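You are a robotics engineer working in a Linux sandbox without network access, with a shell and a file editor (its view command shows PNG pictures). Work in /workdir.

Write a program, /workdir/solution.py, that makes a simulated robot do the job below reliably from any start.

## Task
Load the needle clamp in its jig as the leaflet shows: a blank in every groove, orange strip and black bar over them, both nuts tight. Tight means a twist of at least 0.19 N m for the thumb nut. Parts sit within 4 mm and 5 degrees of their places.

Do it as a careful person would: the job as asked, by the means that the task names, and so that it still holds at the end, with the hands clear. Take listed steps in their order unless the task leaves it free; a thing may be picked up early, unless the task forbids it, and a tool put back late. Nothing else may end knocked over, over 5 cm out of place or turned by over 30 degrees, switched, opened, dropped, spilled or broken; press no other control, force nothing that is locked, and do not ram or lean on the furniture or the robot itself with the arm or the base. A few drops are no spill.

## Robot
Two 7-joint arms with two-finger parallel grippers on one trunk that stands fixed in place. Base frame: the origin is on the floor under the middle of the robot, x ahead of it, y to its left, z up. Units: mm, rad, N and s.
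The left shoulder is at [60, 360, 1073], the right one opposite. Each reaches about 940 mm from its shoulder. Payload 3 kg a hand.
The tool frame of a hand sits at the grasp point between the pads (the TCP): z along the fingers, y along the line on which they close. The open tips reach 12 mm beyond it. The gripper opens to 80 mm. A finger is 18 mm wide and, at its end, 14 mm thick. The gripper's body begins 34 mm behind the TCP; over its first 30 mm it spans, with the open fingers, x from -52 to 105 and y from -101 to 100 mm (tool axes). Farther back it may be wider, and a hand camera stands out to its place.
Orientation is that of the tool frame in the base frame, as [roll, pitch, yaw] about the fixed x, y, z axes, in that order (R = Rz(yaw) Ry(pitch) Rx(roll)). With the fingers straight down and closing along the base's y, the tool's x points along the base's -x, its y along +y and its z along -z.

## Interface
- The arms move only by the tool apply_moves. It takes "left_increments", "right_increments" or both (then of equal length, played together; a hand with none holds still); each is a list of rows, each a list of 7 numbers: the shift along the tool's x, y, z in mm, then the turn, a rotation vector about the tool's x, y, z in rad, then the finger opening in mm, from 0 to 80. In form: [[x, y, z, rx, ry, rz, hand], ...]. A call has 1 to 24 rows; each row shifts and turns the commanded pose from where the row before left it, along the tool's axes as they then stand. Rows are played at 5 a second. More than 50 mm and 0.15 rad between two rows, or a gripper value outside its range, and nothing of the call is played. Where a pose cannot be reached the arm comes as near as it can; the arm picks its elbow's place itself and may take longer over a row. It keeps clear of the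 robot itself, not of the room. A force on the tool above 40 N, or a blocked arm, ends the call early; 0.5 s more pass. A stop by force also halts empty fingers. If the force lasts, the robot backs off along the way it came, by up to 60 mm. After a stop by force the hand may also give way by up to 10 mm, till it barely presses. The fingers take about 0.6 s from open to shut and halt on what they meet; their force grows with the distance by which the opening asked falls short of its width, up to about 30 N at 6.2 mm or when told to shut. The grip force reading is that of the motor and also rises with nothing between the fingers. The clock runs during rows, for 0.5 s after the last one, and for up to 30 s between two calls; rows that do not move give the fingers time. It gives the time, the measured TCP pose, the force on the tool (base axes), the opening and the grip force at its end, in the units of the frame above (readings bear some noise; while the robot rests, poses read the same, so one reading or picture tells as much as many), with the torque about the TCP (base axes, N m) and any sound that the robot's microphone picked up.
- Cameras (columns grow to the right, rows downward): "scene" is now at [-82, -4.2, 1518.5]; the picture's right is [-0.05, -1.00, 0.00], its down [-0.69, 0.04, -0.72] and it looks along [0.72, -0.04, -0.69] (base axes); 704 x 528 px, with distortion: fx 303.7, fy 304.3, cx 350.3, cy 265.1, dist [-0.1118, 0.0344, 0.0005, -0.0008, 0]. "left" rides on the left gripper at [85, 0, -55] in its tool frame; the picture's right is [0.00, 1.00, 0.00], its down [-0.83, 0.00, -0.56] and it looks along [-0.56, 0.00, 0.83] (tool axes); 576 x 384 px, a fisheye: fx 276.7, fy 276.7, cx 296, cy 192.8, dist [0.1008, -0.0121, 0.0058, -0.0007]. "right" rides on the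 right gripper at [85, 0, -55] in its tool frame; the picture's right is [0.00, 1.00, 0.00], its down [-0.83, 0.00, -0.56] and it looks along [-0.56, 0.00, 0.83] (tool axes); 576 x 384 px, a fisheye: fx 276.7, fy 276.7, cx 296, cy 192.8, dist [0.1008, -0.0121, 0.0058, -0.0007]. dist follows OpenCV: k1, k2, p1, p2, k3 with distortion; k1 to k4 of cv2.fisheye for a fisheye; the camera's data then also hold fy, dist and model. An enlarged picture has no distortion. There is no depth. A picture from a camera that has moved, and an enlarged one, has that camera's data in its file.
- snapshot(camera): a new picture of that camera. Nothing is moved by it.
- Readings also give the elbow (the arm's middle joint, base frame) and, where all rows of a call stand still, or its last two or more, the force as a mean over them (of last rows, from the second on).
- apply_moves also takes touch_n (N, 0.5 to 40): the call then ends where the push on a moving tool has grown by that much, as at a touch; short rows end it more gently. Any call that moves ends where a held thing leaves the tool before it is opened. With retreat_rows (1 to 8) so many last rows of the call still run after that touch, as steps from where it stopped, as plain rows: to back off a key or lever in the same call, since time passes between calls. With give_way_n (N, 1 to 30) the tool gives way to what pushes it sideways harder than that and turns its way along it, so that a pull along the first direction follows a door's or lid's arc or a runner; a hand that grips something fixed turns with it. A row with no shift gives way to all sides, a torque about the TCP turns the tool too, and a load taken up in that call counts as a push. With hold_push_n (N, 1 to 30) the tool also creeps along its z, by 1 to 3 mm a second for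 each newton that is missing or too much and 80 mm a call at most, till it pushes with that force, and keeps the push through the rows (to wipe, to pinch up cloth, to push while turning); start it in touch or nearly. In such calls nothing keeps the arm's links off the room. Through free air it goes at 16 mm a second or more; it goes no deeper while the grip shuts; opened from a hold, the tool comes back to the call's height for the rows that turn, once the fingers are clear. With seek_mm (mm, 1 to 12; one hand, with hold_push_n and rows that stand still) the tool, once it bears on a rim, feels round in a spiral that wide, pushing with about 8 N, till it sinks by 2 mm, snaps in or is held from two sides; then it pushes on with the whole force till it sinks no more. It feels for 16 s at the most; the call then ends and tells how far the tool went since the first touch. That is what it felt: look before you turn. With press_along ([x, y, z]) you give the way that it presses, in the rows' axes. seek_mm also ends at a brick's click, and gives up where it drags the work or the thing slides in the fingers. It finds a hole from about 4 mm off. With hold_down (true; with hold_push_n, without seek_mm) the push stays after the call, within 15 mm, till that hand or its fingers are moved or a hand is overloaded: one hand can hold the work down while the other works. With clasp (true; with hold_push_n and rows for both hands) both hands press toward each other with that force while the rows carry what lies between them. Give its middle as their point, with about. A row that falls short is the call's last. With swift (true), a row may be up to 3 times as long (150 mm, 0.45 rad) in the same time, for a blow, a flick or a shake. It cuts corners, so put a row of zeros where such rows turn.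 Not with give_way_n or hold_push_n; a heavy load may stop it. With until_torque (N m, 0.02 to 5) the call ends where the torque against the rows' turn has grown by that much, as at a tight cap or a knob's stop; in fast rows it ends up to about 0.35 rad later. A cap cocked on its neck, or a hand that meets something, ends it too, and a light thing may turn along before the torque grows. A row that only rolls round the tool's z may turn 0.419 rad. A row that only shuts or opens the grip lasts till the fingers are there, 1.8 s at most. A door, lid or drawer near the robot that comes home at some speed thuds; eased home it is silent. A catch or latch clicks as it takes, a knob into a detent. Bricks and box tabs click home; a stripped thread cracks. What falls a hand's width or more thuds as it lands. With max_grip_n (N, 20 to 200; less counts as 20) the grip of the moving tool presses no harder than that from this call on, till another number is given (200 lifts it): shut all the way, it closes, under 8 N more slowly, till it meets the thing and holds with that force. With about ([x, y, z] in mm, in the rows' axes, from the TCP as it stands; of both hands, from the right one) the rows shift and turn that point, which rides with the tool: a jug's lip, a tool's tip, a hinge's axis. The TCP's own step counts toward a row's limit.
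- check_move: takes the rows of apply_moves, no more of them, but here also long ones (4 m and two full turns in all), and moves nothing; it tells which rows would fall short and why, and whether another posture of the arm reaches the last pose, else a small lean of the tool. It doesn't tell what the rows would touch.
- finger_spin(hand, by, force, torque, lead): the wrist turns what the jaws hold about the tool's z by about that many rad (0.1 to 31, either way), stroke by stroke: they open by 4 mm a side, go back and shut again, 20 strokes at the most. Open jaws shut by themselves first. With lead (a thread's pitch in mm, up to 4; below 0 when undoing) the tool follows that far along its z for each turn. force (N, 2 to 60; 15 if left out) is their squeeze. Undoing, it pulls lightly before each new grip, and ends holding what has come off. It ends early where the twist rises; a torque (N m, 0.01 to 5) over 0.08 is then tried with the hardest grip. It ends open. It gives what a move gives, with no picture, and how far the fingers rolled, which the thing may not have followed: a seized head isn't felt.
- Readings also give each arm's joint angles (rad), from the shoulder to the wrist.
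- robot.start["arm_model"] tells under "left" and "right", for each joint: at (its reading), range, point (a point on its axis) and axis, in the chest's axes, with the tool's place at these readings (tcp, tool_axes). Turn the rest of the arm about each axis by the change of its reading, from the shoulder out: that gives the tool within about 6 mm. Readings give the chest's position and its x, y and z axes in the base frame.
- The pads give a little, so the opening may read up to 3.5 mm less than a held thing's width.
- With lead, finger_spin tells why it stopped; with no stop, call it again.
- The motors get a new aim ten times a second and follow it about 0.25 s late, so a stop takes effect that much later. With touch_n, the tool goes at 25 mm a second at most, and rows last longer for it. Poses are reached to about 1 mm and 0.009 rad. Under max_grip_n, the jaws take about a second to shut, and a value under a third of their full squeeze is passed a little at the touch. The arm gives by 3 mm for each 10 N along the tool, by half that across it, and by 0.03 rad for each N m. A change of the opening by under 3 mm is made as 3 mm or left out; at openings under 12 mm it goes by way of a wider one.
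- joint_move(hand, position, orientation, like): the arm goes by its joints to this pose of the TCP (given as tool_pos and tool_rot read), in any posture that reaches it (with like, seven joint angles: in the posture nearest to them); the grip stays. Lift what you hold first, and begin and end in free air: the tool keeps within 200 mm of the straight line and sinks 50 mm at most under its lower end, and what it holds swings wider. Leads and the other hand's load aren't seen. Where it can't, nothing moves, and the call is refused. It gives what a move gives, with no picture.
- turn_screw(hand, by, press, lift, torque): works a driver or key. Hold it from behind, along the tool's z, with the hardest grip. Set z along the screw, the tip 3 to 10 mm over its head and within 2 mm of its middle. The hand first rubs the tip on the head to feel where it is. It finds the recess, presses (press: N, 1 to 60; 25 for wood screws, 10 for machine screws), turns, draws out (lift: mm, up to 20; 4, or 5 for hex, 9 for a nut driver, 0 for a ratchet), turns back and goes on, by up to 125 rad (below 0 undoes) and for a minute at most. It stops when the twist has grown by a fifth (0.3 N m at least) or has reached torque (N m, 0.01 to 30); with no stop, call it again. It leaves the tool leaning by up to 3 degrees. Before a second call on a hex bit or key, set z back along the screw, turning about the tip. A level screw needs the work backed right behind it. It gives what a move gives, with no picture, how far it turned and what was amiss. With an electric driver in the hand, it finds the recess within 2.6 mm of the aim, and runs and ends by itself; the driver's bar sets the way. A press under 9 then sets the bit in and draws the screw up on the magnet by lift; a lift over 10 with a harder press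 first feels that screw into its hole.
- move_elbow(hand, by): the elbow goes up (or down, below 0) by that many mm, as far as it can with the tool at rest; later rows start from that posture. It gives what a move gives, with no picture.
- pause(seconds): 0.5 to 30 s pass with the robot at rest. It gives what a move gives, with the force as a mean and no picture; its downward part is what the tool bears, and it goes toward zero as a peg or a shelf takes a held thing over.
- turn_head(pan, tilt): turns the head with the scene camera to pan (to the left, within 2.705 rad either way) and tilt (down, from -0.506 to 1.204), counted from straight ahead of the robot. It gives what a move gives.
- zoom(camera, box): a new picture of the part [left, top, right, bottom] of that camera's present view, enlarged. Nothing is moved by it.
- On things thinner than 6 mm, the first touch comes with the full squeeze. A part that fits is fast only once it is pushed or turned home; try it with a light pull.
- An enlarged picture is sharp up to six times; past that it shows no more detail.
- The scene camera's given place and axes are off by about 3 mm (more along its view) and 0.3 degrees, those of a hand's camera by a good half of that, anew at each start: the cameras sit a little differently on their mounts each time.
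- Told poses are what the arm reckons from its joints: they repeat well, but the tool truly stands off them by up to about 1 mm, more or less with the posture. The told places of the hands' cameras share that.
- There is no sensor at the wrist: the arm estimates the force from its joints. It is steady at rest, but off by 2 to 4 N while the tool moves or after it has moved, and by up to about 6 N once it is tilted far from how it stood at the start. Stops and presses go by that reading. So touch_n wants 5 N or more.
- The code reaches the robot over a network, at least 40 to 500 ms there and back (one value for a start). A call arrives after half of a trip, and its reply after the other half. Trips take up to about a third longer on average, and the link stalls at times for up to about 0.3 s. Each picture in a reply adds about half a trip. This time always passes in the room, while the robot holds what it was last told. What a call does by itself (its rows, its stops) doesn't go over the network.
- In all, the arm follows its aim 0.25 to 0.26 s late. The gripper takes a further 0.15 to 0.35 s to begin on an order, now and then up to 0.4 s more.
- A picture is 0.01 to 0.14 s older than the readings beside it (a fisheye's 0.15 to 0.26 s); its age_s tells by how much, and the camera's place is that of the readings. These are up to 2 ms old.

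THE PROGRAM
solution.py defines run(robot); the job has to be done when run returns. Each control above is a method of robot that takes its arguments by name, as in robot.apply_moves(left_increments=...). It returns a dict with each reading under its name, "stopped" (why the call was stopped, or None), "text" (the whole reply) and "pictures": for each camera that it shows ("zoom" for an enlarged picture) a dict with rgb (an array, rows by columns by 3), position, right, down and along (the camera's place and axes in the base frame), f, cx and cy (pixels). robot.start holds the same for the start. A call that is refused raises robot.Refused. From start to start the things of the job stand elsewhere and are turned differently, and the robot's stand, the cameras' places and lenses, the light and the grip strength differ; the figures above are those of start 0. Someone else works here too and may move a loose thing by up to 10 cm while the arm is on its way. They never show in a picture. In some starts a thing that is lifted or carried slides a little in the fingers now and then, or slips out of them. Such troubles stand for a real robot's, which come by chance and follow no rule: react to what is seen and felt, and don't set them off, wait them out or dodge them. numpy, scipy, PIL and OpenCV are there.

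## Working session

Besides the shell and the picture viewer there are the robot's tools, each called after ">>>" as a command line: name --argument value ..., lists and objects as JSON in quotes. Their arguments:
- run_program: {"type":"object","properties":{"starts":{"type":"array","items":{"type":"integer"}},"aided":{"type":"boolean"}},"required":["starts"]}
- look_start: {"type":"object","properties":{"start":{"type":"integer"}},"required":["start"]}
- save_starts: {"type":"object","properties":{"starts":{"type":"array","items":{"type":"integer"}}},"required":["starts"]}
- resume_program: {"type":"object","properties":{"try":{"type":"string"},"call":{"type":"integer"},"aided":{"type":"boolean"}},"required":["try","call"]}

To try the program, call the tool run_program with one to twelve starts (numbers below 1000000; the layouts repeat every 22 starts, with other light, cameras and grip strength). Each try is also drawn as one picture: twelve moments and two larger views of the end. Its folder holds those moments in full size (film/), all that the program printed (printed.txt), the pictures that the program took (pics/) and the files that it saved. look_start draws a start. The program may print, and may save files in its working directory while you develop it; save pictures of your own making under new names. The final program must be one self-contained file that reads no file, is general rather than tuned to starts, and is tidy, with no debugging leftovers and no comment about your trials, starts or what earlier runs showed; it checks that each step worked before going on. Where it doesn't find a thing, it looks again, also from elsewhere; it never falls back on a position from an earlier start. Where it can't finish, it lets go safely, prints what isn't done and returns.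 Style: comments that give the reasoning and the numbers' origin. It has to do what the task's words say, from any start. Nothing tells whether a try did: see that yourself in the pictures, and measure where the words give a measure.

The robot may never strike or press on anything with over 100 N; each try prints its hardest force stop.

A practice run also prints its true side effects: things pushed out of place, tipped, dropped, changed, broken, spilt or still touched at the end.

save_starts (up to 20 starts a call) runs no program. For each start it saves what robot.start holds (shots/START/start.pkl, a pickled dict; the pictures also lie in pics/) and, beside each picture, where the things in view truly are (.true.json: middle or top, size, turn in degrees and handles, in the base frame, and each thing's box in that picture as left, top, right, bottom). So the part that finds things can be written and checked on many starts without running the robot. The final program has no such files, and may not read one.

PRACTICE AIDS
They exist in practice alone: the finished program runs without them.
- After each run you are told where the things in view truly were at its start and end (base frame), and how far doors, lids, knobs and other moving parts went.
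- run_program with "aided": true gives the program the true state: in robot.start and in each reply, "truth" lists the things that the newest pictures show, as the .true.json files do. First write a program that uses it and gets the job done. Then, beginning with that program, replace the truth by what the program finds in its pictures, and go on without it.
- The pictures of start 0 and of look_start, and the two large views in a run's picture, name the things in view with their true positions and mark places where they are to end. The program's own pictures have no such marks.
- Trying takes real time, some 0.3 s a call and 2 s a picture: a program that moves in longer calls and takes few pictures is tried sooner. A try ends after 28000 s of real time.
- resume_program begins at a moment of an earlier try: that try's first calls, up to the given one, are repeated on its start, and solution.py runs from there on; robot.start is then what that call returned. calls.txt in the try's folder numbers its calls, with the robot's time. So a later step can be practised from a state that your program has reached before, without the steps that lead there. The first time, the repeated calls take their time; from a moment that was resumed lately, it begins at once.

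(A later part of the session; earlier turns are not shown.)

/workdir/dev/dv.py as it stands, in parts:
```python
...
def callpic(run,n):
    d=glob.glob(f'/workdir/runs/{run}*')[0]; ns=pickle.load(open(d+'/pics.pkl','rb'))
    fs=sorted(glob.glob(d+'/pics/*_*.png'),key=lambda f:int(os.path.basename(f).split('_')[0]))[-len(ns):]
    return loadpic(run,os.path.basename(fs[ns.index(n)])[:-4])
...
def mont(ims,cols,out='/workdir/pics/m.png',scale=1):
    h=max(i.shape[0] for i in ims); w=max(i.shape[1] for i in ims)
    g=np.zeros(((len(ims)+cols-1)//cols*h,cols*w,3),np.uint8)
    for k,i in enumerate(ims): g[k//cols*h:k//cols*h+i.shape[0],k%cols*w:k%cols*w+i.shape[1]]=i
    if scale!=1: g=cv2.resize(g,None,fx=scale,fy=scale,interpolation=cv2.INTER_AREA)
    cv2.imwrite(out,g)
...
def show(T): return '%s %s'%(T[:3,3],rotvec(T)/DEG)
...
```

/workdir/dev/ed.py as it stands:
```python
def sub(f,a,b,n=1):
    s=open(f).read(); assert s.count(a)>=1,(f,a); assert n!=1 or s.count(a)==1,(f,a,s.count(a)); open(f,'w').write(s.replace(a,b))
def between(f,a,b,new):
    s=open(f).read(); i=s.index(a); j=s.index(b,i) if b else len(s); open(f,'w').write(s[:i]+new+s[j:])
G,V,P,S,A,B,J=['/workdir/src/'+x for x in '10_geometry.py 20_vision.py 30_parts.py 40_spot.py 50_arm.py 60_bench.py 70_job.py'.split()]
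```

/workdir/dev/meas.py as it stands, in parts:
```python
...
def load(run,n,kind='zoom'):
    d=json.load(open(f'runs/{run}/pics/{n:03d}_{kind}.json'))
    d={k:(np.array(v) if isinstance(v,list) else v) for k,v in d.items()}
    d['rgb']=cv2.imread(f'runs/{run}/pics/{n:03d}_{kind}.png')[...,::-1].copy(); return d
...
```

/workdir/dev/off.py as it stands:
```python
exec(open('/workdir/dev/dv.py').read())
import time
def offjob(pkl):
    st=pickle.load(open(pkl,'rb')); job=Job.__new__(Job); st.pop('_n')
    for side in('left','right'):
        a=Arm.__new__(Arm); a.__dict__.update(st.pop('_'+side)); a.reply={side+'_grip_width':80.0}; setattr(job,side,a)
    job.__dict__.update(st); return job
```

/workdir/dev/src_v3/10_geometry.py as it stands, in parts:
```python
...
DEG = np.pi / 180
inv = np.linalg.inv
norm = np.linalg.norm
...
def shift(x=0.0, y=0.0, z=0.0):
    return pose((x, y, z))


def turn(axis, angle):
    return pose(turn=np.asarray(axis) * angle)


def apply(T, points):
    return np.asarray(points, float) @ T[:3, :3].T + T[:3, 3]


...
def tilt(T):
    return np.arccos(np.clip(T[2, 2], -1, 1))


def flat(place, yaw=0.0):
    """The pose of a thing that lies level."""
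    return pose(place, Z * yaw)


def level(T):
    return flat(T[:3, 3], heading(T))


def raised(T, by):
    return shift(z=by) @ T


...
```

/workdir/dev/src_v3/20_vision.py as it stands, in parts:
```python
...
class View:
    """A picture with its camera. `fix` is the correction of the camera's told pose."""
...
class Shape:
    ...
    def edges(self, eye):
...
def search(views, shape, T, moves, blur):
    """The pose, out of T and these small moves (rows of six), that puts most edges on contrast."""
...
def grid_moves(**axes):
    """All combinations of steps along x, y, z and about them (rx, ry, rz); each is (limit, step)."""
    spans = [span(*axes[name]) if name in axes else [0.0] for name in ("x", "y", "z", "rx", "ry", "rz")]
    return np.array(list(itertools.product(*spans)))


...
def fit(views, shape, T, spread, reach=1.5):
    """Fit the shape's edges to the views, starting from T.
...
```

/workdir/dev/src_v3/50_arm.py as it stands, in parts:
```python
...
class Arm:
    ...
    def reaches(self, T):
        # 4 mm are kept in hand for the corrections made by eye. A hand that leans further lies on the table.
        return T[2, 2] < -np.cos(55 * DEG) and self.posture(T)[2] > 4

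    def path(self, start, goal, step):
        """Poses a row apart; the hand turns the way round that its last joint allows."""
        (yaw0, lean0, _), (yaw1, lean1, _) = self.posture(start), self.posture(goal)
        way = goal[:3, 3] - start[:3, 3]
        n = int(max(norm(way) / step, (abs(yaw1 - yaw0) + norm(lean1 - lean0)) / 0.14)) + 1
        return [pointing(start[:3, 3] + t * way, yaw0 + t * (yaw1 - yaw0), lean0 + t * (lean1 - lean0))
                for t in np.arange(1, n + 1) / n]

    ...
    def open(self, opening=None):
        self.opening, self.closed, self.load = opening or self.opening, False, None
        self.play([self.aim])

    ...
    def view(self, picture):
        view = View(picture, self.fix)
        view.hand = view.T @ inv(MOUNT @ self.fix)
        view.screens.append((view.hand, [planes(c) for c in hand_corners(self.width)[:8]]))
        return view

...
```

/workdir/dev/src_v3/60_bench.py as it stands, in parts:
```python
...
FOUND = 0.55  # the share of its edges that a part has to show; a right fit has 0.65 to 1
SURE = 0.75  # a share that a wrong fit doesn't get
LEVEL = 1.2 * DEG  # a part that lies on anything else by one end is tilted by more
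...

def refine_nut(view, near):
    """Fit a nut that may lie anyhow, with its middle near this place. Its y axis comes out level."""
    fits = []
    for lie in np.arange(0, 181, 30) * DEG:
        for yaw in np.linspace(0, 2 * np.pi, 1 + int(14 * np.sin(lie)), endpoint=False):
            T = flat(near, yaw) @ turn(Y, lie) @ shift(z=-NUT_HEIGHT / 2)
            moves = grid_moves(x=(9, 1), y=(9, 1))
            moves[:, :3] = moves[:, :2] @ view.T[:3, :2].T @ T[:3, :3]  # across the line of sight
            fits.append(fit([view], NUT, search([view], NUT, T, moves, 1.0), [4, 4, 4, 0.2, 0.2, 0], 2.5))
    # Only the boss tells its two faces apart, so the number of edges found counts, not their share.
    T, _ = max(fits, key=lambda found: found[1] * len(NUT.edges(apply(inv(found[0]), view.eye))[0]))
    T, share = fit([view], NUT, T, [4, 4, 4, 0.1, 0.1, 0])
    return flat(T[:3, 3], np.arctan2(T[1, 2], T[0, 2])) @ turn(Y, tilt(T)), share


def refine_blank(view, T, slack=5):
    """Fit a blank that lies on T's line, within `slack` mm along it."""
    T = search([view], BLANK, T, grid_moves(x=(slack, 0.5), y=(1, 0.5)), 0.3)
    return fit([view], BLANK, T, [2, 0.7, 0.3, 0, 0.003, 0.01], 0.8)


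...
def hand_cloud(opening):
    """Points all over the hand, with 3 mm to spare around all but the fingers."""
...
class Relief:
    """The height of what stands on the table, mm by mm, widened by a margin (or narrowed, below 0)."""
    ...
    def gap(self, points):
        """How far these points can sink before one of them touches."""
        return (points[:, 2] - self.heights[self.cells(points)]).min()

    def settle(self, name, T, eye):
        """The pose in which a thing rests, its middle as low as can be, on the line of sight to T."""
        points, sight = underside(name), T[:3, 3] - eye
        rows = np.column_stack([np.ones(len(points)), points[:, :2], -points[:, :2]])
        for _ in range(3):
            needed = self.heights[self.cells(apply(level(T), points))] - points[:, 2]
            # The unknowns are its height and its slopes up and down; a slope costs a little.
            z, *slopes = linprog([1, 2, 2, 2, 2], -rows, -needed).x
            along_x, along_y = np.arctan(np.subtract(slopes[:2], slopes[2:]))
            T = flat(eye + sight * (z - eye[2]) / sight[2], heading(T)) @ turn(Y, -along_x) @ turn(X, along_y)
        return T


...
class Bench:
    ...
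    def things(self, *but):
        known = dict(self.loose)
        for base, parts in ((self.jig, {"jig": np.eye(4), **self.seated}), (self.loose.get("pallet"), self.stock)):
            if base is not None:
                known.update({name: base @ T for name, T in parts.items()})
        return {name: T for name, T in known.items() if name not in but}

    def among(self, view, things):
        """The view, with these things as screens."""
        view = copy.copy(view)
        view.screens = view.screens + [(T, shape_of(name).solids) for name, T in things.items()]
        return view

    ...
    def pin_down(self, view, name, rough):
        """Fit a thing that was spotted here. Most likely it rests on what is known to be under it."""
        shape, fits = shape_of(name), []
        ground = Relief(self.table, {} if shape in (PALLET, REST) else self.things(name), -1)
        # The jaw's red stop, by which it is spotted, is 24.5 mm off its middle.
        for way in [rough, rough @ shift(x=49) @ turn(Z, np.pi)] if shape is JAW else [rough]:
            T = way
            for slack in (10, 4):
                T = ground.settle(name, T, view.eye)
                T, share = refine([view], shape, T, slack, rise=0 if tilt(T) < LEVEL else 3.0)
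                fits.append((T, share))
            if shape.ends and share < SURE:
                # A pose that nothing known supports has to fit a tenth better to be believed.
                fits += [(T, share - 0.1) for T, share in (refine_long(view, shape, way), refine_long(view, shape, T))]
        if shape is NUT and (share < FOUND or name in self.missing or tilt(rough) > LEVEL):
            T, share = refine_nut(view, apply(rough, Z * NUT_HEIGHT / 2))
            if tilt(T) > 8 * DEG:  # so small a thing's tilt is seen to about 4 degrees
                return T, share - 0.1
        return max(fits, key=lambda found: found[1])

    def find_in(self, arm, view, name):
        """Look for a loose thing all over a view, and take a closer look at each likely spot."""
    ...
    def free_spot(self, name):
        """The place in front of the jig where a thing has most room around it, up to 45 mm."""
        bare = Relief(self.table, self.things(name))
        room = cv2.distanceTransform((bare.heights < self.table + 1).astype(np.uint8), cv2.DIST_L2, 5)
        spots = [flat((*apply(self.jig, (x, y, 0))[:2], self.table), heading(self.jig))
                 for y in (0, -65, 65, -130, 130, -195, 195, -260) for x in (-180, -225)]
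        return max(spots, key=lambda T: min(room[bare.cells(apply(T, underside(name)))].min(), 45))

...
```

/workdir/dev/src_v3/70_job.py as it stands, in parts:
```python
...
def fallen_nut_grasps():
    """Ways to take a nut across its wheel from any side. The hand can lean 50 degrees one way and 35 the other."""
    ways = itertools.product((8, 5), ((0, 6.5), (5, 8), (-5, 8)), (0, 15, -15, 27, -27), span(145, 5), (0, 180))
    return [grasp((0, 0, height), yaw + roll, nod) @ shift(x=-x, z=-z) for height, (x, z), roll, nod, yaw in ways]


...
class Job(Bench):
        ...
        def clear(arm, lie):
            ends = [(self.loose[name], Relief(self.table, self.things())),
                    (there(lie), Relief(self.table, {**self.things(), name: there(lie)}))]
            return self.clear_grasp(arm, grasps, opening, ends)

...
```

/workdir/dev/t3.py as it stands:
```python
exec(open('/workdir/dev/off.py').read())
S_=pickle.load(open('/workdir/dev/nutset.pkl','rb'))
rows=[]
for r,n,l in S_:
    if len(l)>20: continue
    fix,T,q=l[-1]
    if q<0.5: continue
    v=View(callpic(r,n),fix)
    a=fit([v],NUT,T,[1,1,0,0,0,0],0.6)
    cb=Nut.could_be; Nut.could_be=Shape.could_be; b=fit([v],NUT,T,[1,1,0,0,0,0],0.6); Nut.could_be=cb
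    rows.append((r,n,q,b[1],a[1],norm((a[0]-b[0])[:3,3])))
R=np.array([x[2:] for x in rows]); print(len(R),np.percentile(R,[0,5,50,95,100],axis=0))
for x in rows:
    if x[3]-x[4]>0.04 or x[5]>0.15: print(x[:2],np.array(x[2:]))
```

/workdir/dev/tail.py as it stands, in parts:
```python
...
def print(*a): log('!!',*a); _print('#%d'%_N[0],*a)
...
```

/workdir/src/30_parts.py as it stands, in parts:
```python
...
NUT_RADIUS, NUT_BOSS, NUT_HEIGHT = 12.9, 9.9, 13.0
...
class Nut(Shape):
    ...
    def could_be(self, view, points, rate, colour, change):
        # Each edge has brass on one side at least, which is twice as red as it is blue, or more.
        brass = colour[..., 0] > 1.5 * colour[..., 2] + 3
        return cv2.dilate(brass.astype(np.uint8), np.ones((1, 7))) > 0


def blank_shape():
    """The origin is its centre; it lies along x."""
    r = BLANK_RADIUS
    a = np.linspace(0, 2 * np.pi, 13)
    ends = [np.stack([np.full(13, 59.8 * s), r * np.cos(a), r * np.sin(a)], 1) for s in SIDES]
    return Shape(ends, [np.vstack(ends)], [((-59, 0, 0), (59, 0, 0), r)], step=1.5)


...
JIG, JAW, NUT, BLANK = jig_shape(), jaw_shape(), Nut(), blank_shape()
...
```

View /workdir/pics/m.png

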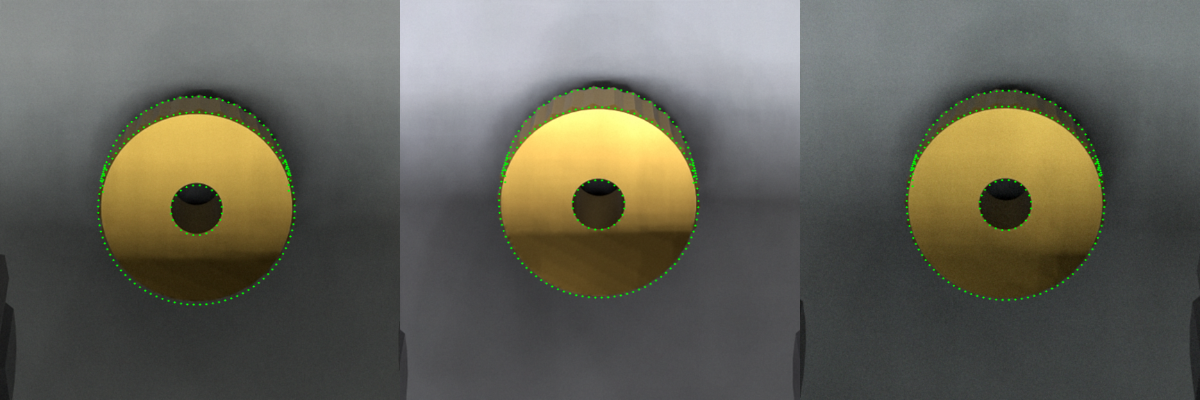

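```bash
cd /workdir && cat > /tmp/e.py <<'E'
exec(open('dev/ed.py').read())
between(P,"        # Each edge has brass on one side","\n\ndef blank_shape",'''        # Brass is twice as red as it is blue, and borders on most of its edges; the shaded knurl looks grey.
        return (colour[..., 0] > 1.5 * colour[..., 2] + 3).any(1).mean() > 0.4
''')
between(B,'def refine_nut(','def refine_blank(','''def refine_nut(view, ground, near):
    """Fit a nut that may lie anyhow, with its middle on the line of sight to this place. Its y axis comes out level."""
    fits = []
    # As a rule it lies on a face or on its rim. Only failing that is it free to lean.
    for lies, lean in (((0, 90, 180), 0), ((30, 60, 90, 120, 150), 0.2)):
        for lie in np.array(lies) * DEG:
            for yaw in np.linspace(0, 2 * np.pi, 1 + int(14 * np.sin(lie)), endpoint=False):
                T = flat(near, yaw) @ turn(Y, lie) @ shift(z=-NUT_HEIGHT / 2)
                for slack in (10, 2):
                    T, moves = ground.lower(T, NUT.points, view.eye), grid_moves(x=(slack, 1), y=(slack, 1))
                    moves[:, :3] = moves[:, :3] @ T[:3, :3]  # these shifts are level, whichever way it lies
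                    T, share = fit([view], NUT, search([view], NUT, T, moves, 1.0),
                                   [1, 1, 1, 0.2 * np.sin(lie), lean, 0], 2.0)
                # Only the boss tells its two faces apart, so what counts is the edges found, less those missed.
                fits.append(((2 * share - 1) * len(NUT.edges(apply(inv(T), view.eye))[0]), lie, yaw, lean, T, share))
        *_, T, share = max(fits, key=lambda found: found[0])
        if share > SURE:
            break
    refine_nut.fits = fits
    return flat(T[:3, 3], np.arctan2(T[1, 2], T[0, 2])) @ turn(Y, tilt(T)), share


''')
sub(B,'''    def settle(self, name, T, eye):''','''    def lower(self, T, points, eye):
        """T, moved along the line of sight till one of these points of it touches."""
        for _ in range(2):
            sight = T[:3, 3] - eye
            T = shift(*-sight * self.gap(apply(T, points)) / sight[2]) @ T
        return T

    def settle(self, name, T, eye):''')
E
python /tmp/e.py; python dev/t3.py; cat > dev/t5.py <<'E'
exec(open('/workdir/dev/off.py').read())
S_=pickle.load(open('/workdir/dev/nutset.pkl','rb')); last=None
for r,n,l in S_:
    if len(l)<=20 and not (r=='025_start45' and n>360 or r=='025_start46' and n>318 or r=='025_start50' and n>300): continue
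    fix,T,q=l[-1]
    key=(r,tuple(np.round(T[:2,3]/25)))
    if key==last and n%3: continue
    last=key
    st=[f for f in sorted(glob.glob(f'/workdir/runs/{r}/state_*')) if int(os.path.basename(f).split('_')[1])<n][-1]
    job=offjob(st); v=View(callpic(r,n),fix)
    th={k:x for k,x in job.things().items() if not k.startswith('nut')}
    t=time.time(); T1,q1=refine_nut(job.among(v,th),Relief(job.table,th,-1),apply(T,Z*6.5))
    F=sorted(refine_nut.fits,key=lambda f:-f[0]); cls=[]
    for f in F:
        k=(round(f[1]/DEG),f[3])
        if k not in [c[0] for c in cls]: cls.append((k,round(f[0]),round(f[5],2)))
    print(r[4:],n,apply(T1,Z*6.5).round(1),'tilt %.0f q%.2f'%(tilt(T1)/DEG,q1),'%.1fs'%(time.time()-t),cls[:3])
E
python dev/t5.py
```

```text
< truncated: earlier output is in /tmp/bash_jobs.1000/893ae699d7b8/stdout >
), 54, np.float64(0.62)), ((90, 0), -36, np.float64(0.42))]
start50 345 [854.8  54.2 772.6] tilt 56 q0.53 7.9s [((60, 0.2), 10, np.float64(0.53)), ((90, 0), 3, np.float64(0.51)), ((90, 0.2), 3, np.float64(0.51))]
start50 360 [807.3  59.2 791. ] tilt 104 q0.65 11.8s [((120, 0.2), 62, np.float64(0.65)), ((90, 0.2), 56, np.float64(0.63)), ((180, 0), 52, np.float64(0.62))]
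start50 421 [ 809.2 -160.5  788.7] tilt 180 q0.67 11.3s [((180, 0), 74, np.float64(0.67)), ((120, 0.2), 66, np.float64(0.66)), ((30, 0.2), 55, np.float64(0.65))]
start47 341 [635.3 -61.6 750.4] tilt 30 q0.00 14.5s [((30, 0.2), -186, np.float64(0.0)), ((0, 0), -188, np.float64(0.0)), ((90, 0), -190, np.float64(0.0))]
start47 342 [ 656.7 -113.3  745.7] tilt 180 q0.74 11.7s [((180, 0), 112, np.float64(0.74)), ((0, 0), 110, np.float64(0.79)), ((30, 0.2), 60, np.float64(0.66))]
start47 343 [ 655.9 -112.5  745.3] tilt 0 q0.82 3.6s [((0, 0), 122, np.float64(0.82)), ((180, 0), 114, np.float64(0.74)), ((90, 0), -53, np.float64(0.37))]
start47 347 [ 656.7 -112.6  743.4] tilt 180 q0.79 3.5s [((180, 0), 134, np.float64(0.79)), ((0, 0), 58, np.float64(0.66)), ((90, 0), -56, np.float64(0.37))]
start47 348 [ 656.7 -112.8  743.5] tilt 180 q0.78 3.7s [((180, 0), 130, np.float64(0.78)), ((0, 0), 70, np.float64(0.69)), ((90, 0), -61, np.float64(0.36))]
start47 350 [ 656.8 -112.8  743.4] tilt 180 q0.79 3.9s [((180, 0), 134, np.float64(0.79)), ((0, 0), 68, np.float64(0.68)), ((90, 0), -55, np.float64(0.37))]
start47 353 [ 657.1 -112.8  743.5] tilt 180 q0.80 3.6s [((180, 0), 140, np.float64(0.8)), ((0, 0), 70, np.float64(0.69)), ((90, 0), -75, np.float64(0.33))]
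start47 354 [ 657.  -112.9  743.5] tilt 180 q0.79 3.7s [((180, 0), 138, np.float64(0.79)), ((0, 0), 68, np.float64(0.68)), ((90, 0), -50, np.float64(0.38))]
start47 360 [ 657.1 -112.9  743.4] tilt 180 q0.80 3.1s [((180, 0), 140, np.float64(0.8)), ((0, 0), 74, np.float64(0.7)), ((90, 0), -60, np.float64(0.36))]
start47 366 [ 657.  -112.9  743.5] tilt 180 q0.78 2.7s [((180, 0), 132, np.float64(0.78)), ((0, 0), 78, np.float64(0.71)), ((90, 0), -57, np.float64(0.37))]
start47 372 [ 657.  -112.9  743.5] tilt 180 q0.79 3.6s [((180, 0), 134, np.float64(0.79)), ((0, 0), 62, np.float64(0.67)), ((90, 0), -44, np.float64(0.39))]
start51 255 [ 914.5 -329.3  745.6] tilt 0 q0.91 3.7s [((0, 0), 156, np.float64(0.91)), ((180, 0), 68, np.float64(0.64)), ((90, 0), -69, np.float64(0.33))]
start51 256 [ 922.6 -210.5  745.6] tilt 0 q0.83 3.0s [((0, 0), 124, np.float64(0.83)), ((180, 0), 21, np.float64(0.54)), ((90, 0), -46, np.float64(0.39))]
start51 311 [686.5 -72.3 753. ] tilt 119 q0.54 12.7s [((120, 0.2), 17, np.float64(0.54)), ((30, 0.2), -187, np.float64(0.0)), ((0, 0), -188, np.float64(0.0))]
start51 312 [634.2 -58.5 743.6] tilt 0 q0.92 3.2s [((0, 0), 157, np.float64(0.92)), ((180, 0), 54, np.float64(0.62)), ((90, 0), -81, np.float64(0.28))]
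start51 313 [ 636.6 -114.8  744.1] tilt 0 q0.96 3.9s [((0, 0), 174, np.float64(0.96)), ((180, 0), 29, np.float64(0.56)), ((90, 0), -71, np.float64(0.33))]
start51 316 [634.2 -58.2 743.7] tilt 0 q0.91 3.8s [((0, 0), 154, np.float64(0.91)), ((180, 0), 52, np.float64(0.61)), ((90, 0), -67, np.float64(0.34))]
start51 317 [ 636.8 -114.8  743.9] tilt 0 q0.93 3.8s [((0, 0), 159, np.float64(0.93)), ((180, 0), 16, np.float64(0.53)), ((90, 0), -61, np.float64(0.35))]
start51 320 [634.3 -58.3 743.7] tilt 0 q0.92 3.7s [((0, 0), 158, np.float64(0.92)), ((180, 0), 52, np.float64(0.61)), ((90, 0), -77, np.float64(0.32))]
start51 321 [ 636.7 -114.8  743.9] tilt 0 q0.96 3.8s [((0, 0), 173, np.float64(0.96)), ((180, 0), 14, np.float64(0.53)), ((90, 0), -73, np.float64(0.33))]
start51 324 [634.1 -58.3 743.6] tilt 0 q0.91 3.8s [((0, 0), 152, np.float64(0.91)), ((180, 0), 56, np.float64(0.62)), ((90, 0), -69, np.float64(0.34))]
start51 325 [ 636.6 -114.8  743.7] tilt 0 q0.93 3.4s [((0, 0), 162, np.float64(0.93)), ((180, 0), 20, np.float64(0.54)), ((90, 0), -81, np.float64(0.31))]
start51 328 [634.2 -58.1 743.7] tilt 0 q0.91
Still running in the background as job /tmp/bash_jobs.1000/893ae699d7b8 (pid 6550).
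```

```bash
cd /workdir && kill -- -$(cat /tmp/bash_jobs.1000/893ae699d7b8/pid); sed 's/np.float64//g' /tmp/bash_jobs.1000/893ae699d7b8/stdout | head -32 | cut -c1-170
```

```text
202 [[0.51 0.31 0.   0.  ]
 [0.73 0.73 0.73 0.  ]
 [0.91 0.89 0.89 0.  ]
 [0.97 0.97 0.97 0.  ]
 [0.99 0.99 0.99 0.24]]
('025_start50', 308) [0.68 0.31 0.   0.24]
start45 362 [ 801.7 -232.6  753. ] tilt 60 q0.00 14.4s [((60, 0.2), -187, (0.0)), ((30, 0.2), -189, (0.0)), ((90, 0), -195, (0.0))]
start45 363 [653.2 -85.5 753. ] tilt 89 q0.74 14.4s [((90, 0.2), 103, (0.74)), ((90, 0), 93, (0.72)), ((30, 0.2), 33, (0.58))]
start45 368 [ 885.4 -413.2  753. ] tilt 90 q0.00 4.5s [((90, 0), -189, (0.0)), ((60, 0.2), -189, (0.0)), ((90, 0.2), -189, (0.0))]
start45 371 [ 791.1 -389.3  759. ] tilt 90 q0.00 3.2s [((90, 0), -189, (0.0)), ((90, 0.2), -189, (0.0)), ((60, 0.2), -190, (0.0))]
start46 320 [ 897.6 -293.   753.5] tilt 90 q0.00 12.3s [((90, 0), -190, (0.0)), ((60, 0.2), -190, (0.0)), ((90, 0.2), -190, (0.0))]
start46 321 [669.8 -61.7 753.6] tilt 90 q0.80 2.7s [((90, 0), 130, (0.8)), ((0, 0), 17, (0.54)), ((180, 0), 1, (0.5))]
start46 327 [ 895.  -242.8  753.5] tilt 90 q0.00 13.3s [((90, 0), -189, (0.0)), ((60, 0.2), -189, (0.0)), ((90, 0.2), -189, (0.0))]
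start46 328 [670.3 -62.1 753.3] tilt 90 q0.77 3.1s [((90, 0), 117, (0.77)), ((0, 0), -35, (0.41)), ((180, 0), -53, (0.39))]
start46 330 [670.4 -62.1 753.3] tilt 90 q0.77 3.1s [((90, 0), 118, (0.77)), ((0, 0), -19, (0.45)), ((180, 0), -53, (0.39))]
start46 335 [887.5 -97.6 753.5] tilt 60 q0.00 3.9s [((60, 0.2), -188, (0.0)), ((90, 0), -189, (0.0)), ((90, 0.2), -189, (0.0))]
start46 336 [671.6 -67.5 754.4] tilt 92 q0.55 13.3s [((90, 0.2), 19, (0.55)), ((90, 0), 17, (0.54)), ((60, 0.2), 0, (0.5))]
start46 341 [ 792.9 -163.7  795.9] tilt 60 q0.00 16.5s [((60, 0.2), -187, (0.0)), ((30, 0.2), -188, (0.0)), ((90, 0), -190, (0.0))]
start46 342 [671.3 -58.4 754. ] tilt 90 q0.78 3.3s [((90, 0), 120, (0.78)), ((0, 0), -84, (0.3)), ((180, 0), -96, (0.28))]
start46 350 [ 885.4 -258.4  753.5] tilt 60 q0.00 4.1s [((60, 0.2), -189, (0.0)), ((90, 0), -190, (0.0)), ((30, 0.2), -190, (0.0))]
start46 351 [670.7 -61.5 753.4] tilt 90 q0.79 3.6s [((90, 0), 123, (0.79)), ((180, 0), -19, (0.46)), ((0, 0), -39, (0.4))]
start46 359 [ 803.5 -231.2  753.5] tilt 60 q0.00 13.1s [((60, 0.2), -188, (0.0)), ((30, 0.2), -189, (0.0)), ((90, 0), -195, (0.0))]
start46 360 [671.6 -61.9 754. ] tilt 90 q0.87 2.4s [((90, 0), 154, (0.87)), ((0, 0), -29, (0.42)), ((180, 0), -67, (0.36))]
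start46 368 [ 883.6 -415.2  753.5] tilt 90 q0.00 6.6s [((90, 0), -189, (0.0)), ((60, 0.2), -189, (0.0)), ((90, 0.2), -189, (0.0))]
start46 371 [ 787.8 -356.9  759.5] tilt 90 q0.00 7.2s [((90, 0), -189, (0.0)), ((60, 0.2), -189, (0.0)), ((90, 0.2), -189, (0.0))]
start50 307 [ 802.7 -174.1  793.6] tilt 90 q0.00 17.3s [((90, 0), -174, (0.0)), ((90, 0.2), -174, (0.0)), ((0, 0), -184, (0.0))]
start50 308 [685.6 -82.  752.8] tilt 60 q0.00 13.8s [((60, 0.2), -181, (0.0)), ((90, 0), -183, (0.0)), ((90, 0.2), -183, (0.0))]
start50 312 [ 877.7 -115.8  750.6] tilt 30 q0.00 11.3s [((30, 0.2), -189, (0.0)), ((90, 0), -191, (0.0)), ((90, 0.2), -191, (0.0))]
start50 313 [676.7 -75.8 746.7] tilt 0 q0.88 3.5s [((0, 0), 158, (0.88)), ((180, 0), 79, (0.67)), ((90, 0), 63, (0.66))]
start50 315 [675.1 -74.7 747.4] tilt 0 q0.88 3.9s [((0, 0), 144, (0.88)), ((180, 0), 28, (0.56)), ((90, 0), -17, (0.45))]
start50 321 [ 857.4 -147.3  769. ] tilt 80 q0.59 12.5s [((90, 0.2), 38, (0.59)), ((60, 0.2), 25, (0.56)), ((90, 0), 22, (0.55))]
start50 336 [ 800.4 -160.1  792.2] tilt 15 q0.63 11.1s [((30, 0.2), 47, (0.63)), ((90, 0), 39, (0.6)), ((120, 0.2), 36, (0.59))]
```

```bash
cd /workdir && cat > /tmp/e.py <<'E'
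exec(open('dev/ed.py').read())
between(P,"        # Brass is twice as red","\n\ndef blank_shape",'''        # Brass borders on most of its edges; only the shaded knurl looks grey. It is yellower than the strip.
        r, g, b = np.moveaxis(colour, 2, 0)
        return ((r > 1.5 * b + 3) & (g - b > 0.5 * (r - b))).any(1).mean() > 0.4
''')
between(B,'def refine_nut(','def refine_blank(','''def refine_nut(view, ground, near):
    """Fit a nut that may lie anyhow, with its middle on the line of sight to this place. Its y axis comes out level."""
    fits = []
    # As a rule it lies on a face or on its rim. A pose that leans has to fit a tenth better to be believed.
    for lies, lean in (((0, 90, 180), 0), ((30, 60, 120, 150), 0.2)):
        for lie in np.array(lies) * DEG:
            for yaw in np.linspace(0, 2 * np.pi, 1 + int(12 * np.sin(lie)), endpoint=False):
                T = flat(near, yaw) @ turn(Y, lie) @ shift(z=-NUT_HEIGHT / 2)
                for slack in (10, 2):
                    T, moves = ground.lower(T, NUT.points, view.eye), grid_moves(x=(slack, 1), y=(slack, 1))
                    moves[:, :3] = moves[:, :3] @ T[:3, :3]  # level shifts, whichever way it lies
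                    spread = [1, 1, np.sin(lie), 0.2 * np.sin(lie), lean, 0]
                    T, share = fit([view], NUT, search([view], NUT, T, moves, 1.0), spread, 2.0)
                fits.append((T, share - lean / 2))
        # Only the boss tells its two faces apart, so what counts is the edges found, less those missed.
        T, share = max(fits, key=lambda f: (2 * f[1] - 1) * len(NUT.edges(apply(inv(f[0]), view.eye))[0]))
        if share > SURE or share <= 0:
            break
    return flat(T[:3, 3], np.arctan2(T[1, 2], T[0, 2])) @ turn(Y, tilt(T)), share


''')
between(B,'''        if shape is NUT and (share < FOUND or name in self.missing''','''        return max(fits, key=lambda found: found[1])

    def find_in''','')
sub(B,'''        # The jaw's red stop, by which it is spotted''','''        if shape is NUT and (name in self.missing or tilt(rough) > LEVEL):  # it may have fallen over
            return refine_nut(view, ground, apply(rough, Z * NUT_HEIGHT / 2))
        # The jaw's red stop, by which it is spotted''')
E
python /tmp/e.py; cat > dev/t5.py <<'E'
exec(open('/workdir/dev/off.py').read())
S_=pickle.load(open('/workdir/dev/nutset.pkl','rb'))
want={'025_start45':[363],'025_start46':[321,336],'025_start50':[313,321,336,345,360,421],'026_start47':[342,343,347],'026_start51':[311,312],'026_start53':[312,317],'026_start54':[358,343,344],'026_start55':[355,356,360,363]}
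for r,n,l in S_:
    if n not in want.get(r,[]): continue
    fix,T,q=l[-1]
    st=[f for f in sorted(glob.glob(f'/workdir/runs/{r}/state_*')) if int(os.path.basename(f).split('_')[1])<n][-1]
    job=offjob(st); v=View(callpic(r,n),fix)
    th={k:x for k,x in job.things().items() if not k.startswith('nut')}
    t=time.time(); T1,q1=refine_nut(job.among(v,th),Relief(job.table,th,-1),apply(T,Z*6.5))
    print(r[4:],n,apply(T1,Z*6.5).round(1),'tilt %.0f q%.2f'%(tilt(T1)/DEG,q1),'%.1fs'%(time.time()-t),flush=True)
E
python dev/t5.py
```

```text
start45 363 [653.2 -85.5 753. ] tilt 90 q0.73 9.9s
start46 321 [669.8 -61.7 753.6] tilt 90 q0.80 3.0s
start46 336 [672.2 -67.1 754.1] tilt 90 q0.54 9.6s
start50 313 [676.7 -75.8 746.6] tilt 0 q0.88 2.5s
start50 321 [ 855.3 -161.1  771.3] tilt 90 q0.55 7.9s
start50 336 [ 799.9 -160.   792.5] tilt 15 q0.54 8.1s
start50 345 [920.8  73.3 751.2] tilt 141 q0.49 8.0s
start50 360 [808.1  59.6 790.5] tilt 179 q0.57 8.1s
start50 421 [ 802.1 -160.8  791. ] tilt 18 q0.56 8.1s
start47 342 [ 656.4 -113.   746.4] tilt 180 q0.78 3.0s
start47 343 [ 656.4 -113.   746.4] tilt 180 q0.77 3.4s
start47 347 [ 656.1 -112.5  746.4] tilt 180 q0.61 11.1s
start51 311 [661.2 -73.4 745.3] tilt 0 q0.00 2.0s
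start51 312 [633.8 -58.4 745.3] tilt 0 q0.88 2.1s
start53 312 [ 805.9 -172.1  797.7] tilt 0 q0.00 2.2s
start53 317 [ 805.3 -171.1  797.7] tilt 0 q0.00 3.3s
start54 343 [ 929.7 -338.2  746.1] tilt 0 q0.95 3.1s
start54 344 [ 881.3 -347.8  746.1] tilt 0 q0.91 2.1s
start54 358 [ 881.2 -346.4  746.1] tilt 0 q0.91 2.1s
start55 355 [805.2  48.9 797.2] tilt 0 q0.00 2.3s
start55 356 [760.6  10.1 770.7] tilt 33 q0.77 7.3s
start55 360 [759.7   9.5 771.1] tilt 32 q0.70 7.3s
start55 363 [759.7   9.5 771.2] tilt 33 q0.68 7.3s
```

```bash
cd /workdir && cat > /tmp/e.py <<'E'
exec(open('dev/ed.py').read())
between(B,'def refine_nut(','def refine_blank(','''def refine_nut(view, ground, near):
    """Fit a nut that may lie anyhow, with its middle on the line of sight to this place. Its y axis comes out level."""
    fits, rims = [], NUT.points[norm(NUT.points[:, :2], axis=1) > 5]  # a stud under its hole doesn't carry it
    # As a rule it lies on a face or on its rim. A pose that leans has to fit a tenth better to be believed.
    for lies, lean in (((0, 90, 180), 0), ((30, 60, 120, 150), 0.2)):
        for lie in np.array(lies) * DEG:
            for yaw in np.linspace(0, 2 * np.pi, 1 + int(12 * np.sin(lie)), endpoint=False):
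                T = flat(near, yaw) @ turn(Y, lie) @ shift(z=-NUT_HEIGHT / 2)
                for slack in (10, 2):
                    T, moves = ground.lower(T, rims, view.eye), grid_moves(x=(slack, 1), y=(slack, 1))
                    moves[:, :3] = moves[:, :3] @ T[:3, :3]  # level shifts, whichever way it lies
                    T = search([view], NUT, T, moves, 1.0)
                    T, share = fit([view], NUT, T, [1, 1, 1, 0.2 * np.sin(lie), lean, 0], 2.0)
                fits.append((T, share - lean / 2))
        # Only the boss tells its two faces apart, so what counts is the edges found, less those missed.
        T, share = max(fits, key=lambda f: (2 * f[1] - 1) * len(NUT.edges(apply(inv(f[0]), view.eye))[0]))
        if share > SURE or share <= 0:
            break
    return ground.lower(flat(T[:3, 3], np.arctan2(T[1, 2], T[0, 2])) @ turn(Y, tilt(T)), rims, view.eye), share


''')
E
python /tmp/e.py; python dev/t5.py; cat > dev/t4.py <<'E'
exec(open('/workdir/dev/off.py').read())
mont([cv2.resize(callpic('025_start50',n)['rgb'][...,::-1],(300,300)) for n in (321,336,345,360,421)]+[cv2.resize(callpic('025_start46',336)['rgb'][...,::-1],(300,300))],6)
E
python dev/t4.py
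```

```text
start45 363 [653.2 -85.5 753. ] tilt 90 q0.73 7.1s
start46 321 [669.8 -61.7 753.5] tilt 90 q0.80 1.8s
start46 336 [672.4 -66.2 753.5] tilt 90 q0.54 7.0s
start50 313 [676.8 -75.7 746.5] tilt 0 q0.88 2.2s
start50 321 [ 855.8 -161.1  770.9] tilt 90 q0.55 5.6s
start50 336 [ 807.8 -160.   787.3] tilt 0 q0.93 1.9s
start50 345 [830.2  51.1 791. ] tilt 90 q0.48 6.4s
start50 360 [809.8  59.6 786.2] tilt 0 q0.88 1.7s
start50 421 [ 809.1 -160.6  786.2] tilt 0 q0.95 2.0s
start47 342 [ 655.7 -112.3  746.3] tilt 0 q0.79 2.9s
start47 343 [ 655.6 -112.2  746.3] tilt 0 q0.84 2.3s
start47 347 [ 656.1 -112.6  745.9] tilt 180 q0.79 2.1s
start51 311 [661.2 -73.4 745.2] tilt 0 q0.00 2.3s
start51 312 [633.9 -58.4 745.2] tilt 0 q0.92 3.2s
start53 312 [ 806.1 -171.9  797.8] tilt 0 q0.00 3.4s
start53 317 [ 805.5 -170.9  797.8] tilt 0 q0.00 3.4s
start54 343 [ 929.8 -338.2  746. ] tilt 0 q0.94 3.0s
start54 344 [ 881.4 -347.8  746. ] tilt 0 q0.92 3.1s
start54 358 [ 881.3 -346.4  746. ] tilt 0 q0.94 3.2s
start55 355 [805.2  48.9 797.2] tilt 0 q0.00 3.4s
start55 356 [760.7  10.2 770.8] tilt 33 q0.78 9.7s
start55 360 [759.8   9.4 770.7] tilt 32 q0.74 10.2s
start55 363 [759.9   9.5 770.7] tilt 32 q0.70 9.9s
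```

View /workdir/pics/m.png

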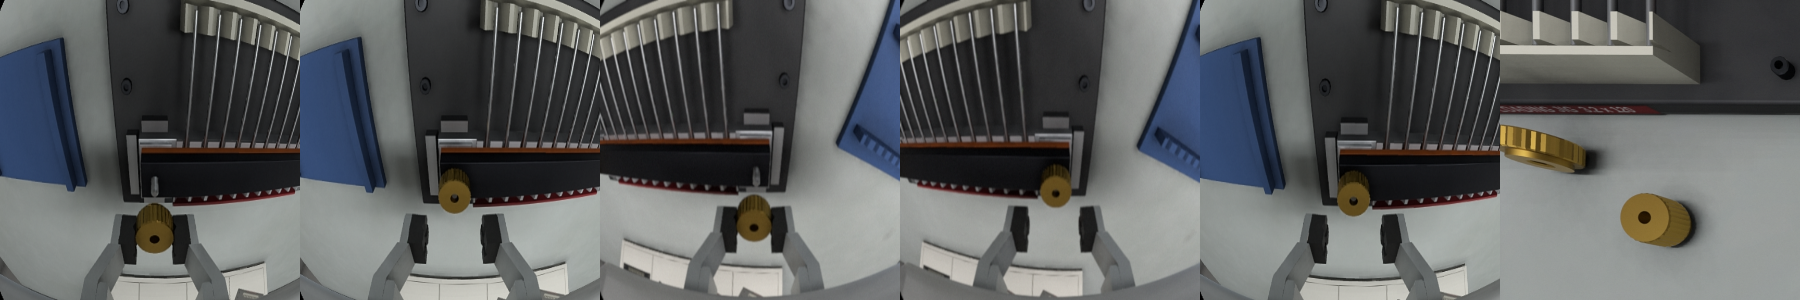

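```bash
cd /workdir && cat > /tmp/e.py <<'E'
exec(open('dev/ed.py').read())
sub(B,'''        # Only the boss tells its two faces apart, so what counts is the edges found, less those missed.
        T, share = max(fits, key=lambda f: (2 * f[1] - 1) * len(''','''        # Only the boss tells its faces apart, so the edges found are counted, less the quarter that chance gives.
        T, share = max(fits, key=lambda f: (f[1] - 0.25) * len(''')
E
python /tmp/e.py; python dev/t5.py | grep 'start4[57]\|start50 313\|start54\|start55'; ls runs/026_start47/state_3[3-6]*; cat > dev/t6.py <<'E'
exec(open('/workdir/dev/off.py').read())
job=offjob(sorted(glob.glob('/workdir/runs/026_start47/state_3*'))[-1])
print({k:show(v) for k,v in job.loose.items()},{k:show(v) for k,v in job.missing.items()})
job.missing.clear()
for name,T in (('back',flat((656.1,-112.6,job.table+13))@turn(X,np.pi)),):
    job.loose['nut 0']=T
    print(show(job.free_spot('nut 0')))
    for arm in (job.left,job.right):
        G=fallen_nut_grasps(); rel=Relief(job.table,job.things())
        a=[g for g in G if arm.reaches(T@g) and arm.reaches(raised(T@g,40))]
        b=[g for g in a if rel.gap(apply(T@g,hand_cloud(38)))>0.4]
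        print(arm.side,len(G),len(a),len(b))
E
python dev/t6.py
```

```text
start45 363 [653.2 -85.5 753. ] tilt 90 q0.73 11.5s
start50 313 [676.8 -75.7 746.5] tilt 0 q0.88 2.9s
start47 342 [ 656.6 -113.2  745.9] tilt 180 q0.70 10.2s
start47 343 [ 655.6 -112.2  746.3] tilt 0 q0.84 2.5s
start47 347 [ 656.1 -112.6  745.9] tilt 180 q0.79 3.4s
start54 343 [ 929.8 -338.2  746. ] tilt 0 q0.94 2.5s
start54 344 [ 881.4 -347.8  746. ] tilt 0 q0.92 3.4s
start54 358 [ 881.3 -346.4  746. ] tilt 0 q0.94 3.3s
start55 355 [805.2  48.9 797.2] tilt 0 q0.00 3.5s
start55 356 [760.7  10.2 770.8] tilt 33 q0.78 8.3s
start55 360 [759.8   9.4 770.7] tilt 32 q0.74 8.6s
start55 363 [759.9   9.5 770.7] tilt 32 q0.70 11.2s
runs/026_start47/state_338_fetch_nut_nut0.pkl
runs/026_start47/state_350_fetch_nut_nut0.pkl
runs/026_start47/state_356_fetch_nut_nut0.pkl
runs/026_start47/state_362_fetch_nut_nut0.pkl
runs/026_start47/state_368_fetch_nut_nut0.pkl
{'pallet': '[676.97 231.36 739.93] [ 0.    0.   32.03]', 'nut 1': '[ 846.68 -296.72  739.93] [0. 0. 0.]', 'rest': '[ 749.29 -357.99  739.93] [ 0.    0.   -1.48]'} {'nut 0': '[ 657.64 -112.9   746.28] [180.   0.   0.]'}
[637.01 -50.04 739.93] [0.   0.   0.08]
left 3540 300 20
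right 3540 418 20
```

```bash
cd /workdir && for s in 48 49 52; do echo "== $s"; awk '/dropped blank/{f=1} f' runs/026_start$s/log.txt | grep '!!\|find_in\|fit BLANK\|checkpoint' | cut -c1-170 | head -24; done
```

```text
== 48
!! dropped blank near [757. 181. 824.]
!! Mishap: the blank slipped out of the left hand.
== checkpoint load_blank call 93 real 409 s
   fit BLANK [101] [529.88 396.25 740.18] [ -0.    -0.   -99.58] q0.00 moved [0. 0. 0.] 
   fit BLANK [101] [526.6  400.86 740.18] [  -0.     -0.   -103.41] q0.00 moved [0. 0. 0.] 
   fit BLANK [102] [530.71 402.95 740.18] [ -0.    -0.   -99.58] q0.00 moved [0. 0. 0.] 
   fit BLANK [102] [527.21 409.04 740.18] [   0.01    0.01 -102.85] q0.10 moved [-1.38 -0.55  0.  ] 4:0.50
   fit BLANK [103] [530.71 321.66 740.18] [ -0.    -0.   -99.58] q0.00 moved [0. 0. 0.] 
   fit BLANK [103] [527.43 326.27 740.18] [  -0.     -0.   -103.41] q0.00 moved [0. 0. 0.] 
   fit BLANK [104] [531.39 359.23 740.18] [ -0.    -0.   -97.58] q0.00 moved [0. 0. 0.] 
   fit BLANK [104] [527.95 363.72 740.18] [  -0.     -0.   -101.41] q0.00 moved [0. 0. 0.] 
   fit BLANK [105] [ 526.81 -206.43  740.18] [ -0.    -0.   -99.58] q0.00 moved [-0.  0.  0.] 
   fit BLANK [105] [ 523.53 -201.82  740.18] [  -0.     -0.   -103.41] q0.00 moved [0. 0. 0.] 
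   fit BLANK [106] [540.29 448.43 740.18] [  0.01   0.01 -90.07] q0.52 moved [-5.34  0.85  0.  ] 58:0.53
   fit BLANK [106] [540.32 453.77 740.18] [  0.01   0.01 -90.05] q0.52 moved [-2.34 -0.45  0.  ] 64:0.52
   find_in ('blank', 100, False, '')
   fit BLANK [109] [749.59 323.59 762.29] [-0.   -0.01 -8.28] q0.91 moved [ 0.24  0.13 -0.09] 135:0.91
   fit BLANK [115] [ 775.43 -113.3   789.89] [ 3.   -0.01 -0.03] q0.97 moved [-0.12  0.35 -0.  ] 76:0.97
== checkpoint load_blank call 120 real 484 s
   fit BLANK [122] [744.9  306.05 762.2 ] [-0.   -0.01 -8.24] q0.88 moved [ 0.1  -0.03 -0.09] 137:0.88
   fit BLANK [128] [776.37 -96.24 789.23] [6.31 0.21 0.39] q0.99 moved [-0.04 -0.02  0.05] 76:0.99
== checkpoint load_blank call 133 real 517 s
   fit BLANK [135] [743.23 288.35 762.  ] [-0.   -0.01 -8.19] q0.88 moved [ 0.19  0.08 -0.11] 139:0.88
!! Mishap: the fingers met something on their way to the blank.
== 49
!! dropped blank near [761. -17. 822.]
!! Mishap: the blank slipped out of the left hand.
== checkpoint load_blank call 120 real 408 s
   fit BLANK [132] [541.87 248.19 741.08] [ -0.    -0.   -99.58] q0.00 moved [ 0. -0.  0.] 
   fit BLANK [132] [538.59 252.8  741.08] [  -0.     -0.   -103.41] q0.00 moved [0. 0. 0.] 
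   fit BLANK [133] [734.22  75.18 750.81] [ 0.01 -0.22  2.65] q0.56 moved [-0.02  0.5   0.  ] 159:0.56
   fit BLANK [133] [735.11  75.7  750.81] [ 0.   -0.23  3.82] q0.68 moved [-0.08 -0.02 -0.  ] 136:0.66
   fit BLANK [134] [ 541.87 -343.22  741.08] [ -0.    -0.   -99.58] q0.00 moved [0. 0. 0.] 
   fit BLANK [134] [ 538.59 -338.61  741.08] [  -0.     -0.   -103.41] q0.00 moved [0. 0. 0.] 
   fit BLANK [135] [722.38  74.48 750.76] [ 0.01 -0.22  2.67] q0.73 moved [ 0.81  0.75 -0.  ] 173:0.64
   fit BLANK [135] [722.48  74.97 750.76] [ 0.   -0.24  3.46] q0.92 moved [ 0.12 -0.01  0.  ] 153:0.93
   find_in ('blank', 131, True, '[722.48  74.97 750.76] [0.   0.   3.46]')
   fit BLANK [141] [722.63  74.32 750.76] [ 0.01 -0.22  3.9 ] q0.55 moved [-1.74  0.51  0.  ] 166:0.55
   fit BLANK [141] [722.9   72.89 750.76] [ 0.01 -0.22  3.41] q0.63 moved [ 0.67 -0.45  0.  ] 166:0.63
   fit BLANK [142] [541.24  26.29 741.08] [ -0.    -0.   -89.97] q0.60 moved [ 0.29 -0.3   0.  ] 178:0.60
   fit BLANK [142] [541.25  25.91 741.08] [ -0.    -0.   -89.97] q0.60 moved [0.38 0.   0.  ] 178:0.60
   fit BLANK [143] [722.57  72.39 750.76] [ 0.01 -0.25  4.04] q0.75 moved [ 0.2  -0.22  0.  ] 176:0.74
   fit BLANK [143] [722.57  72.39 750.76] [ 0.01 -0.25  4.04] q0.75 moved [ 0.  -0.5  0. ] 176:0.76
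   fit BLANK [144] [541.27  26.68 741.08] [ -0.    -0.   -89.99] q0.57 moved [ 0.56  0.24 -0.  ] 178:0.57
   fit BLANK [144] [541.27  26.56 741.08] [ -0.    -0.   -89.99] q0.58 moved [ 0.11  0.   -0.  ] 178:0.57
   fit BLANK [145] [722.54  72.44 750.76] [ 0.01 -0.25  4.06] q0.80 moved [ 0.34 -0.25  0.  ] 176:0.80
   fit BLANK [145] [722.53  73.83 750.76] [ 0.01 -0.24  4.51] q0.59 moved [0.09 0.38 0.  ] 176:0.59
   find_in ('blank', 140, True, '[722.54  72.44 750.76] [0.   0.   4.06]')
   fit BLANK [148] [723.53  73.21 750.73] [-0.    0.    4.11] q0.93 moved [ 0.04  0.2  -0.03] 178:0.93
== 52
!! dropped blank near [780.  32. 823.]
!! Mishap: the blank slipped out of the left hand.
== checkpoint load_blank call 174 real 570 s
   fit BLANK [182] [645.97 249.39 764.57] [ 0.03 -0.03 87.81] q0.19 moved [0.54 0.12 0.  ] 178:0.18
   fit BLANK [182] [635.27 272.64 746.57] [ 0.  -0.  86.7] q0.10 moved [1.14 0.2  0.  ] 13:0.92
   fit BLANK [183] [545.83 332.25 740.57] [ -0.    -0.   -99.58] q0.00 moved [ 0. -0.  0.] 
   fit BLANK [183] [542.56 336.86 740.57] [  -0.     -0.   -103.41] q0.00 moved [0. 0. 0.] 
   fit BLANK [184] [755.12  43.15 756.2 ] [ -1.57  -8.53 -23.15] q0.46 moved [1.53 0.76 0.03] 127:0.46
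   fit BLANK [184] [753.21  43.99 755.62] [ -1.77  -8.62 -23.19] q0.48 moved [ 0.21  0.84 -0.01] 119:0.49
   fit BLANK [185] [639.24 277.18 746.57] [ 0.  -0.  91.9] q0.13 moved [ 2.3   2.82 -0.  ] 113:0.12
   fit BLANK [185] [640.18 259.91 756.42] [ 9.48 -8.44 86.86] q0.20 moved [0.55 0.43 0.04] 161:0.20
   fit BLANK [186] [547.29 312.68 740.57] [ -0.    -0.   -99.58] q0.00 moved [ 0. -0.  0.] 
   fit BLANK [186] [544.01 317.29 740.57] [  -0.     -0.   -103.41] q0.00 moved [0. 0. 0.] 
   fit BLANK [187] [753.11  43.99 755.76] [ -1.61  -8.8  -23.18] q0.51 moved [ 0.14  0.88 -0.03] 123:0.50
   fit BLANK [187] [753.77  41.66 755.36] [ -1.75  -8.48 -23.12] q0.54 moved [ 0.77 -0.55 -0.64] 115:0.54
   fit BLANK [188] [639.07 249.43 746.57] [ 0.   -0.   79.34] q0.11 moved [-0.07  3.46 -0.  ] 126:0.11
   fit BLANK [188] [639.81 242.15 759.37] [-6.44  8.49 83.87] q0.19 moved [0.13 0.45 0.06] 178:0.17
   fit BLANK [189] [546.64 305.66 740.57] [ -0.    -0.   -99.58] q0.00 moved [0. 0. 0.] 
   fit BLANK [189] [543.36 310.27 740.57] [  -0.     -0.   -103.41] q0.00 moved [ 0. -0.  0.] 
   fit BLANK [190] [751.98  44.43 755.53] [ -1.59  -8.66 -23.15] q0.50 moved [-1.02  0.86 -0.17] 120:0.49
   fit BLANK [190] [753.69  43.67 756.04] [ -1.76  -8.55 -23.15] q0.49 moved [ 0.72  0.84 -0.01] 127:0.49
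   find_in ('blank', 181, False, '')
   fit BLANK [195] [484.43  52.75 740.57] [ 0.01 -0.01 77.93] q0.88 moved [ 2.81 -0.17 -0.  ] 178:0.87
   fit BLANK [195] [484.8   54.53 740.57] [ 0.   -0.01 77.94] q0.89 moved [1.32 0.   0.  ] 178:0.85
```

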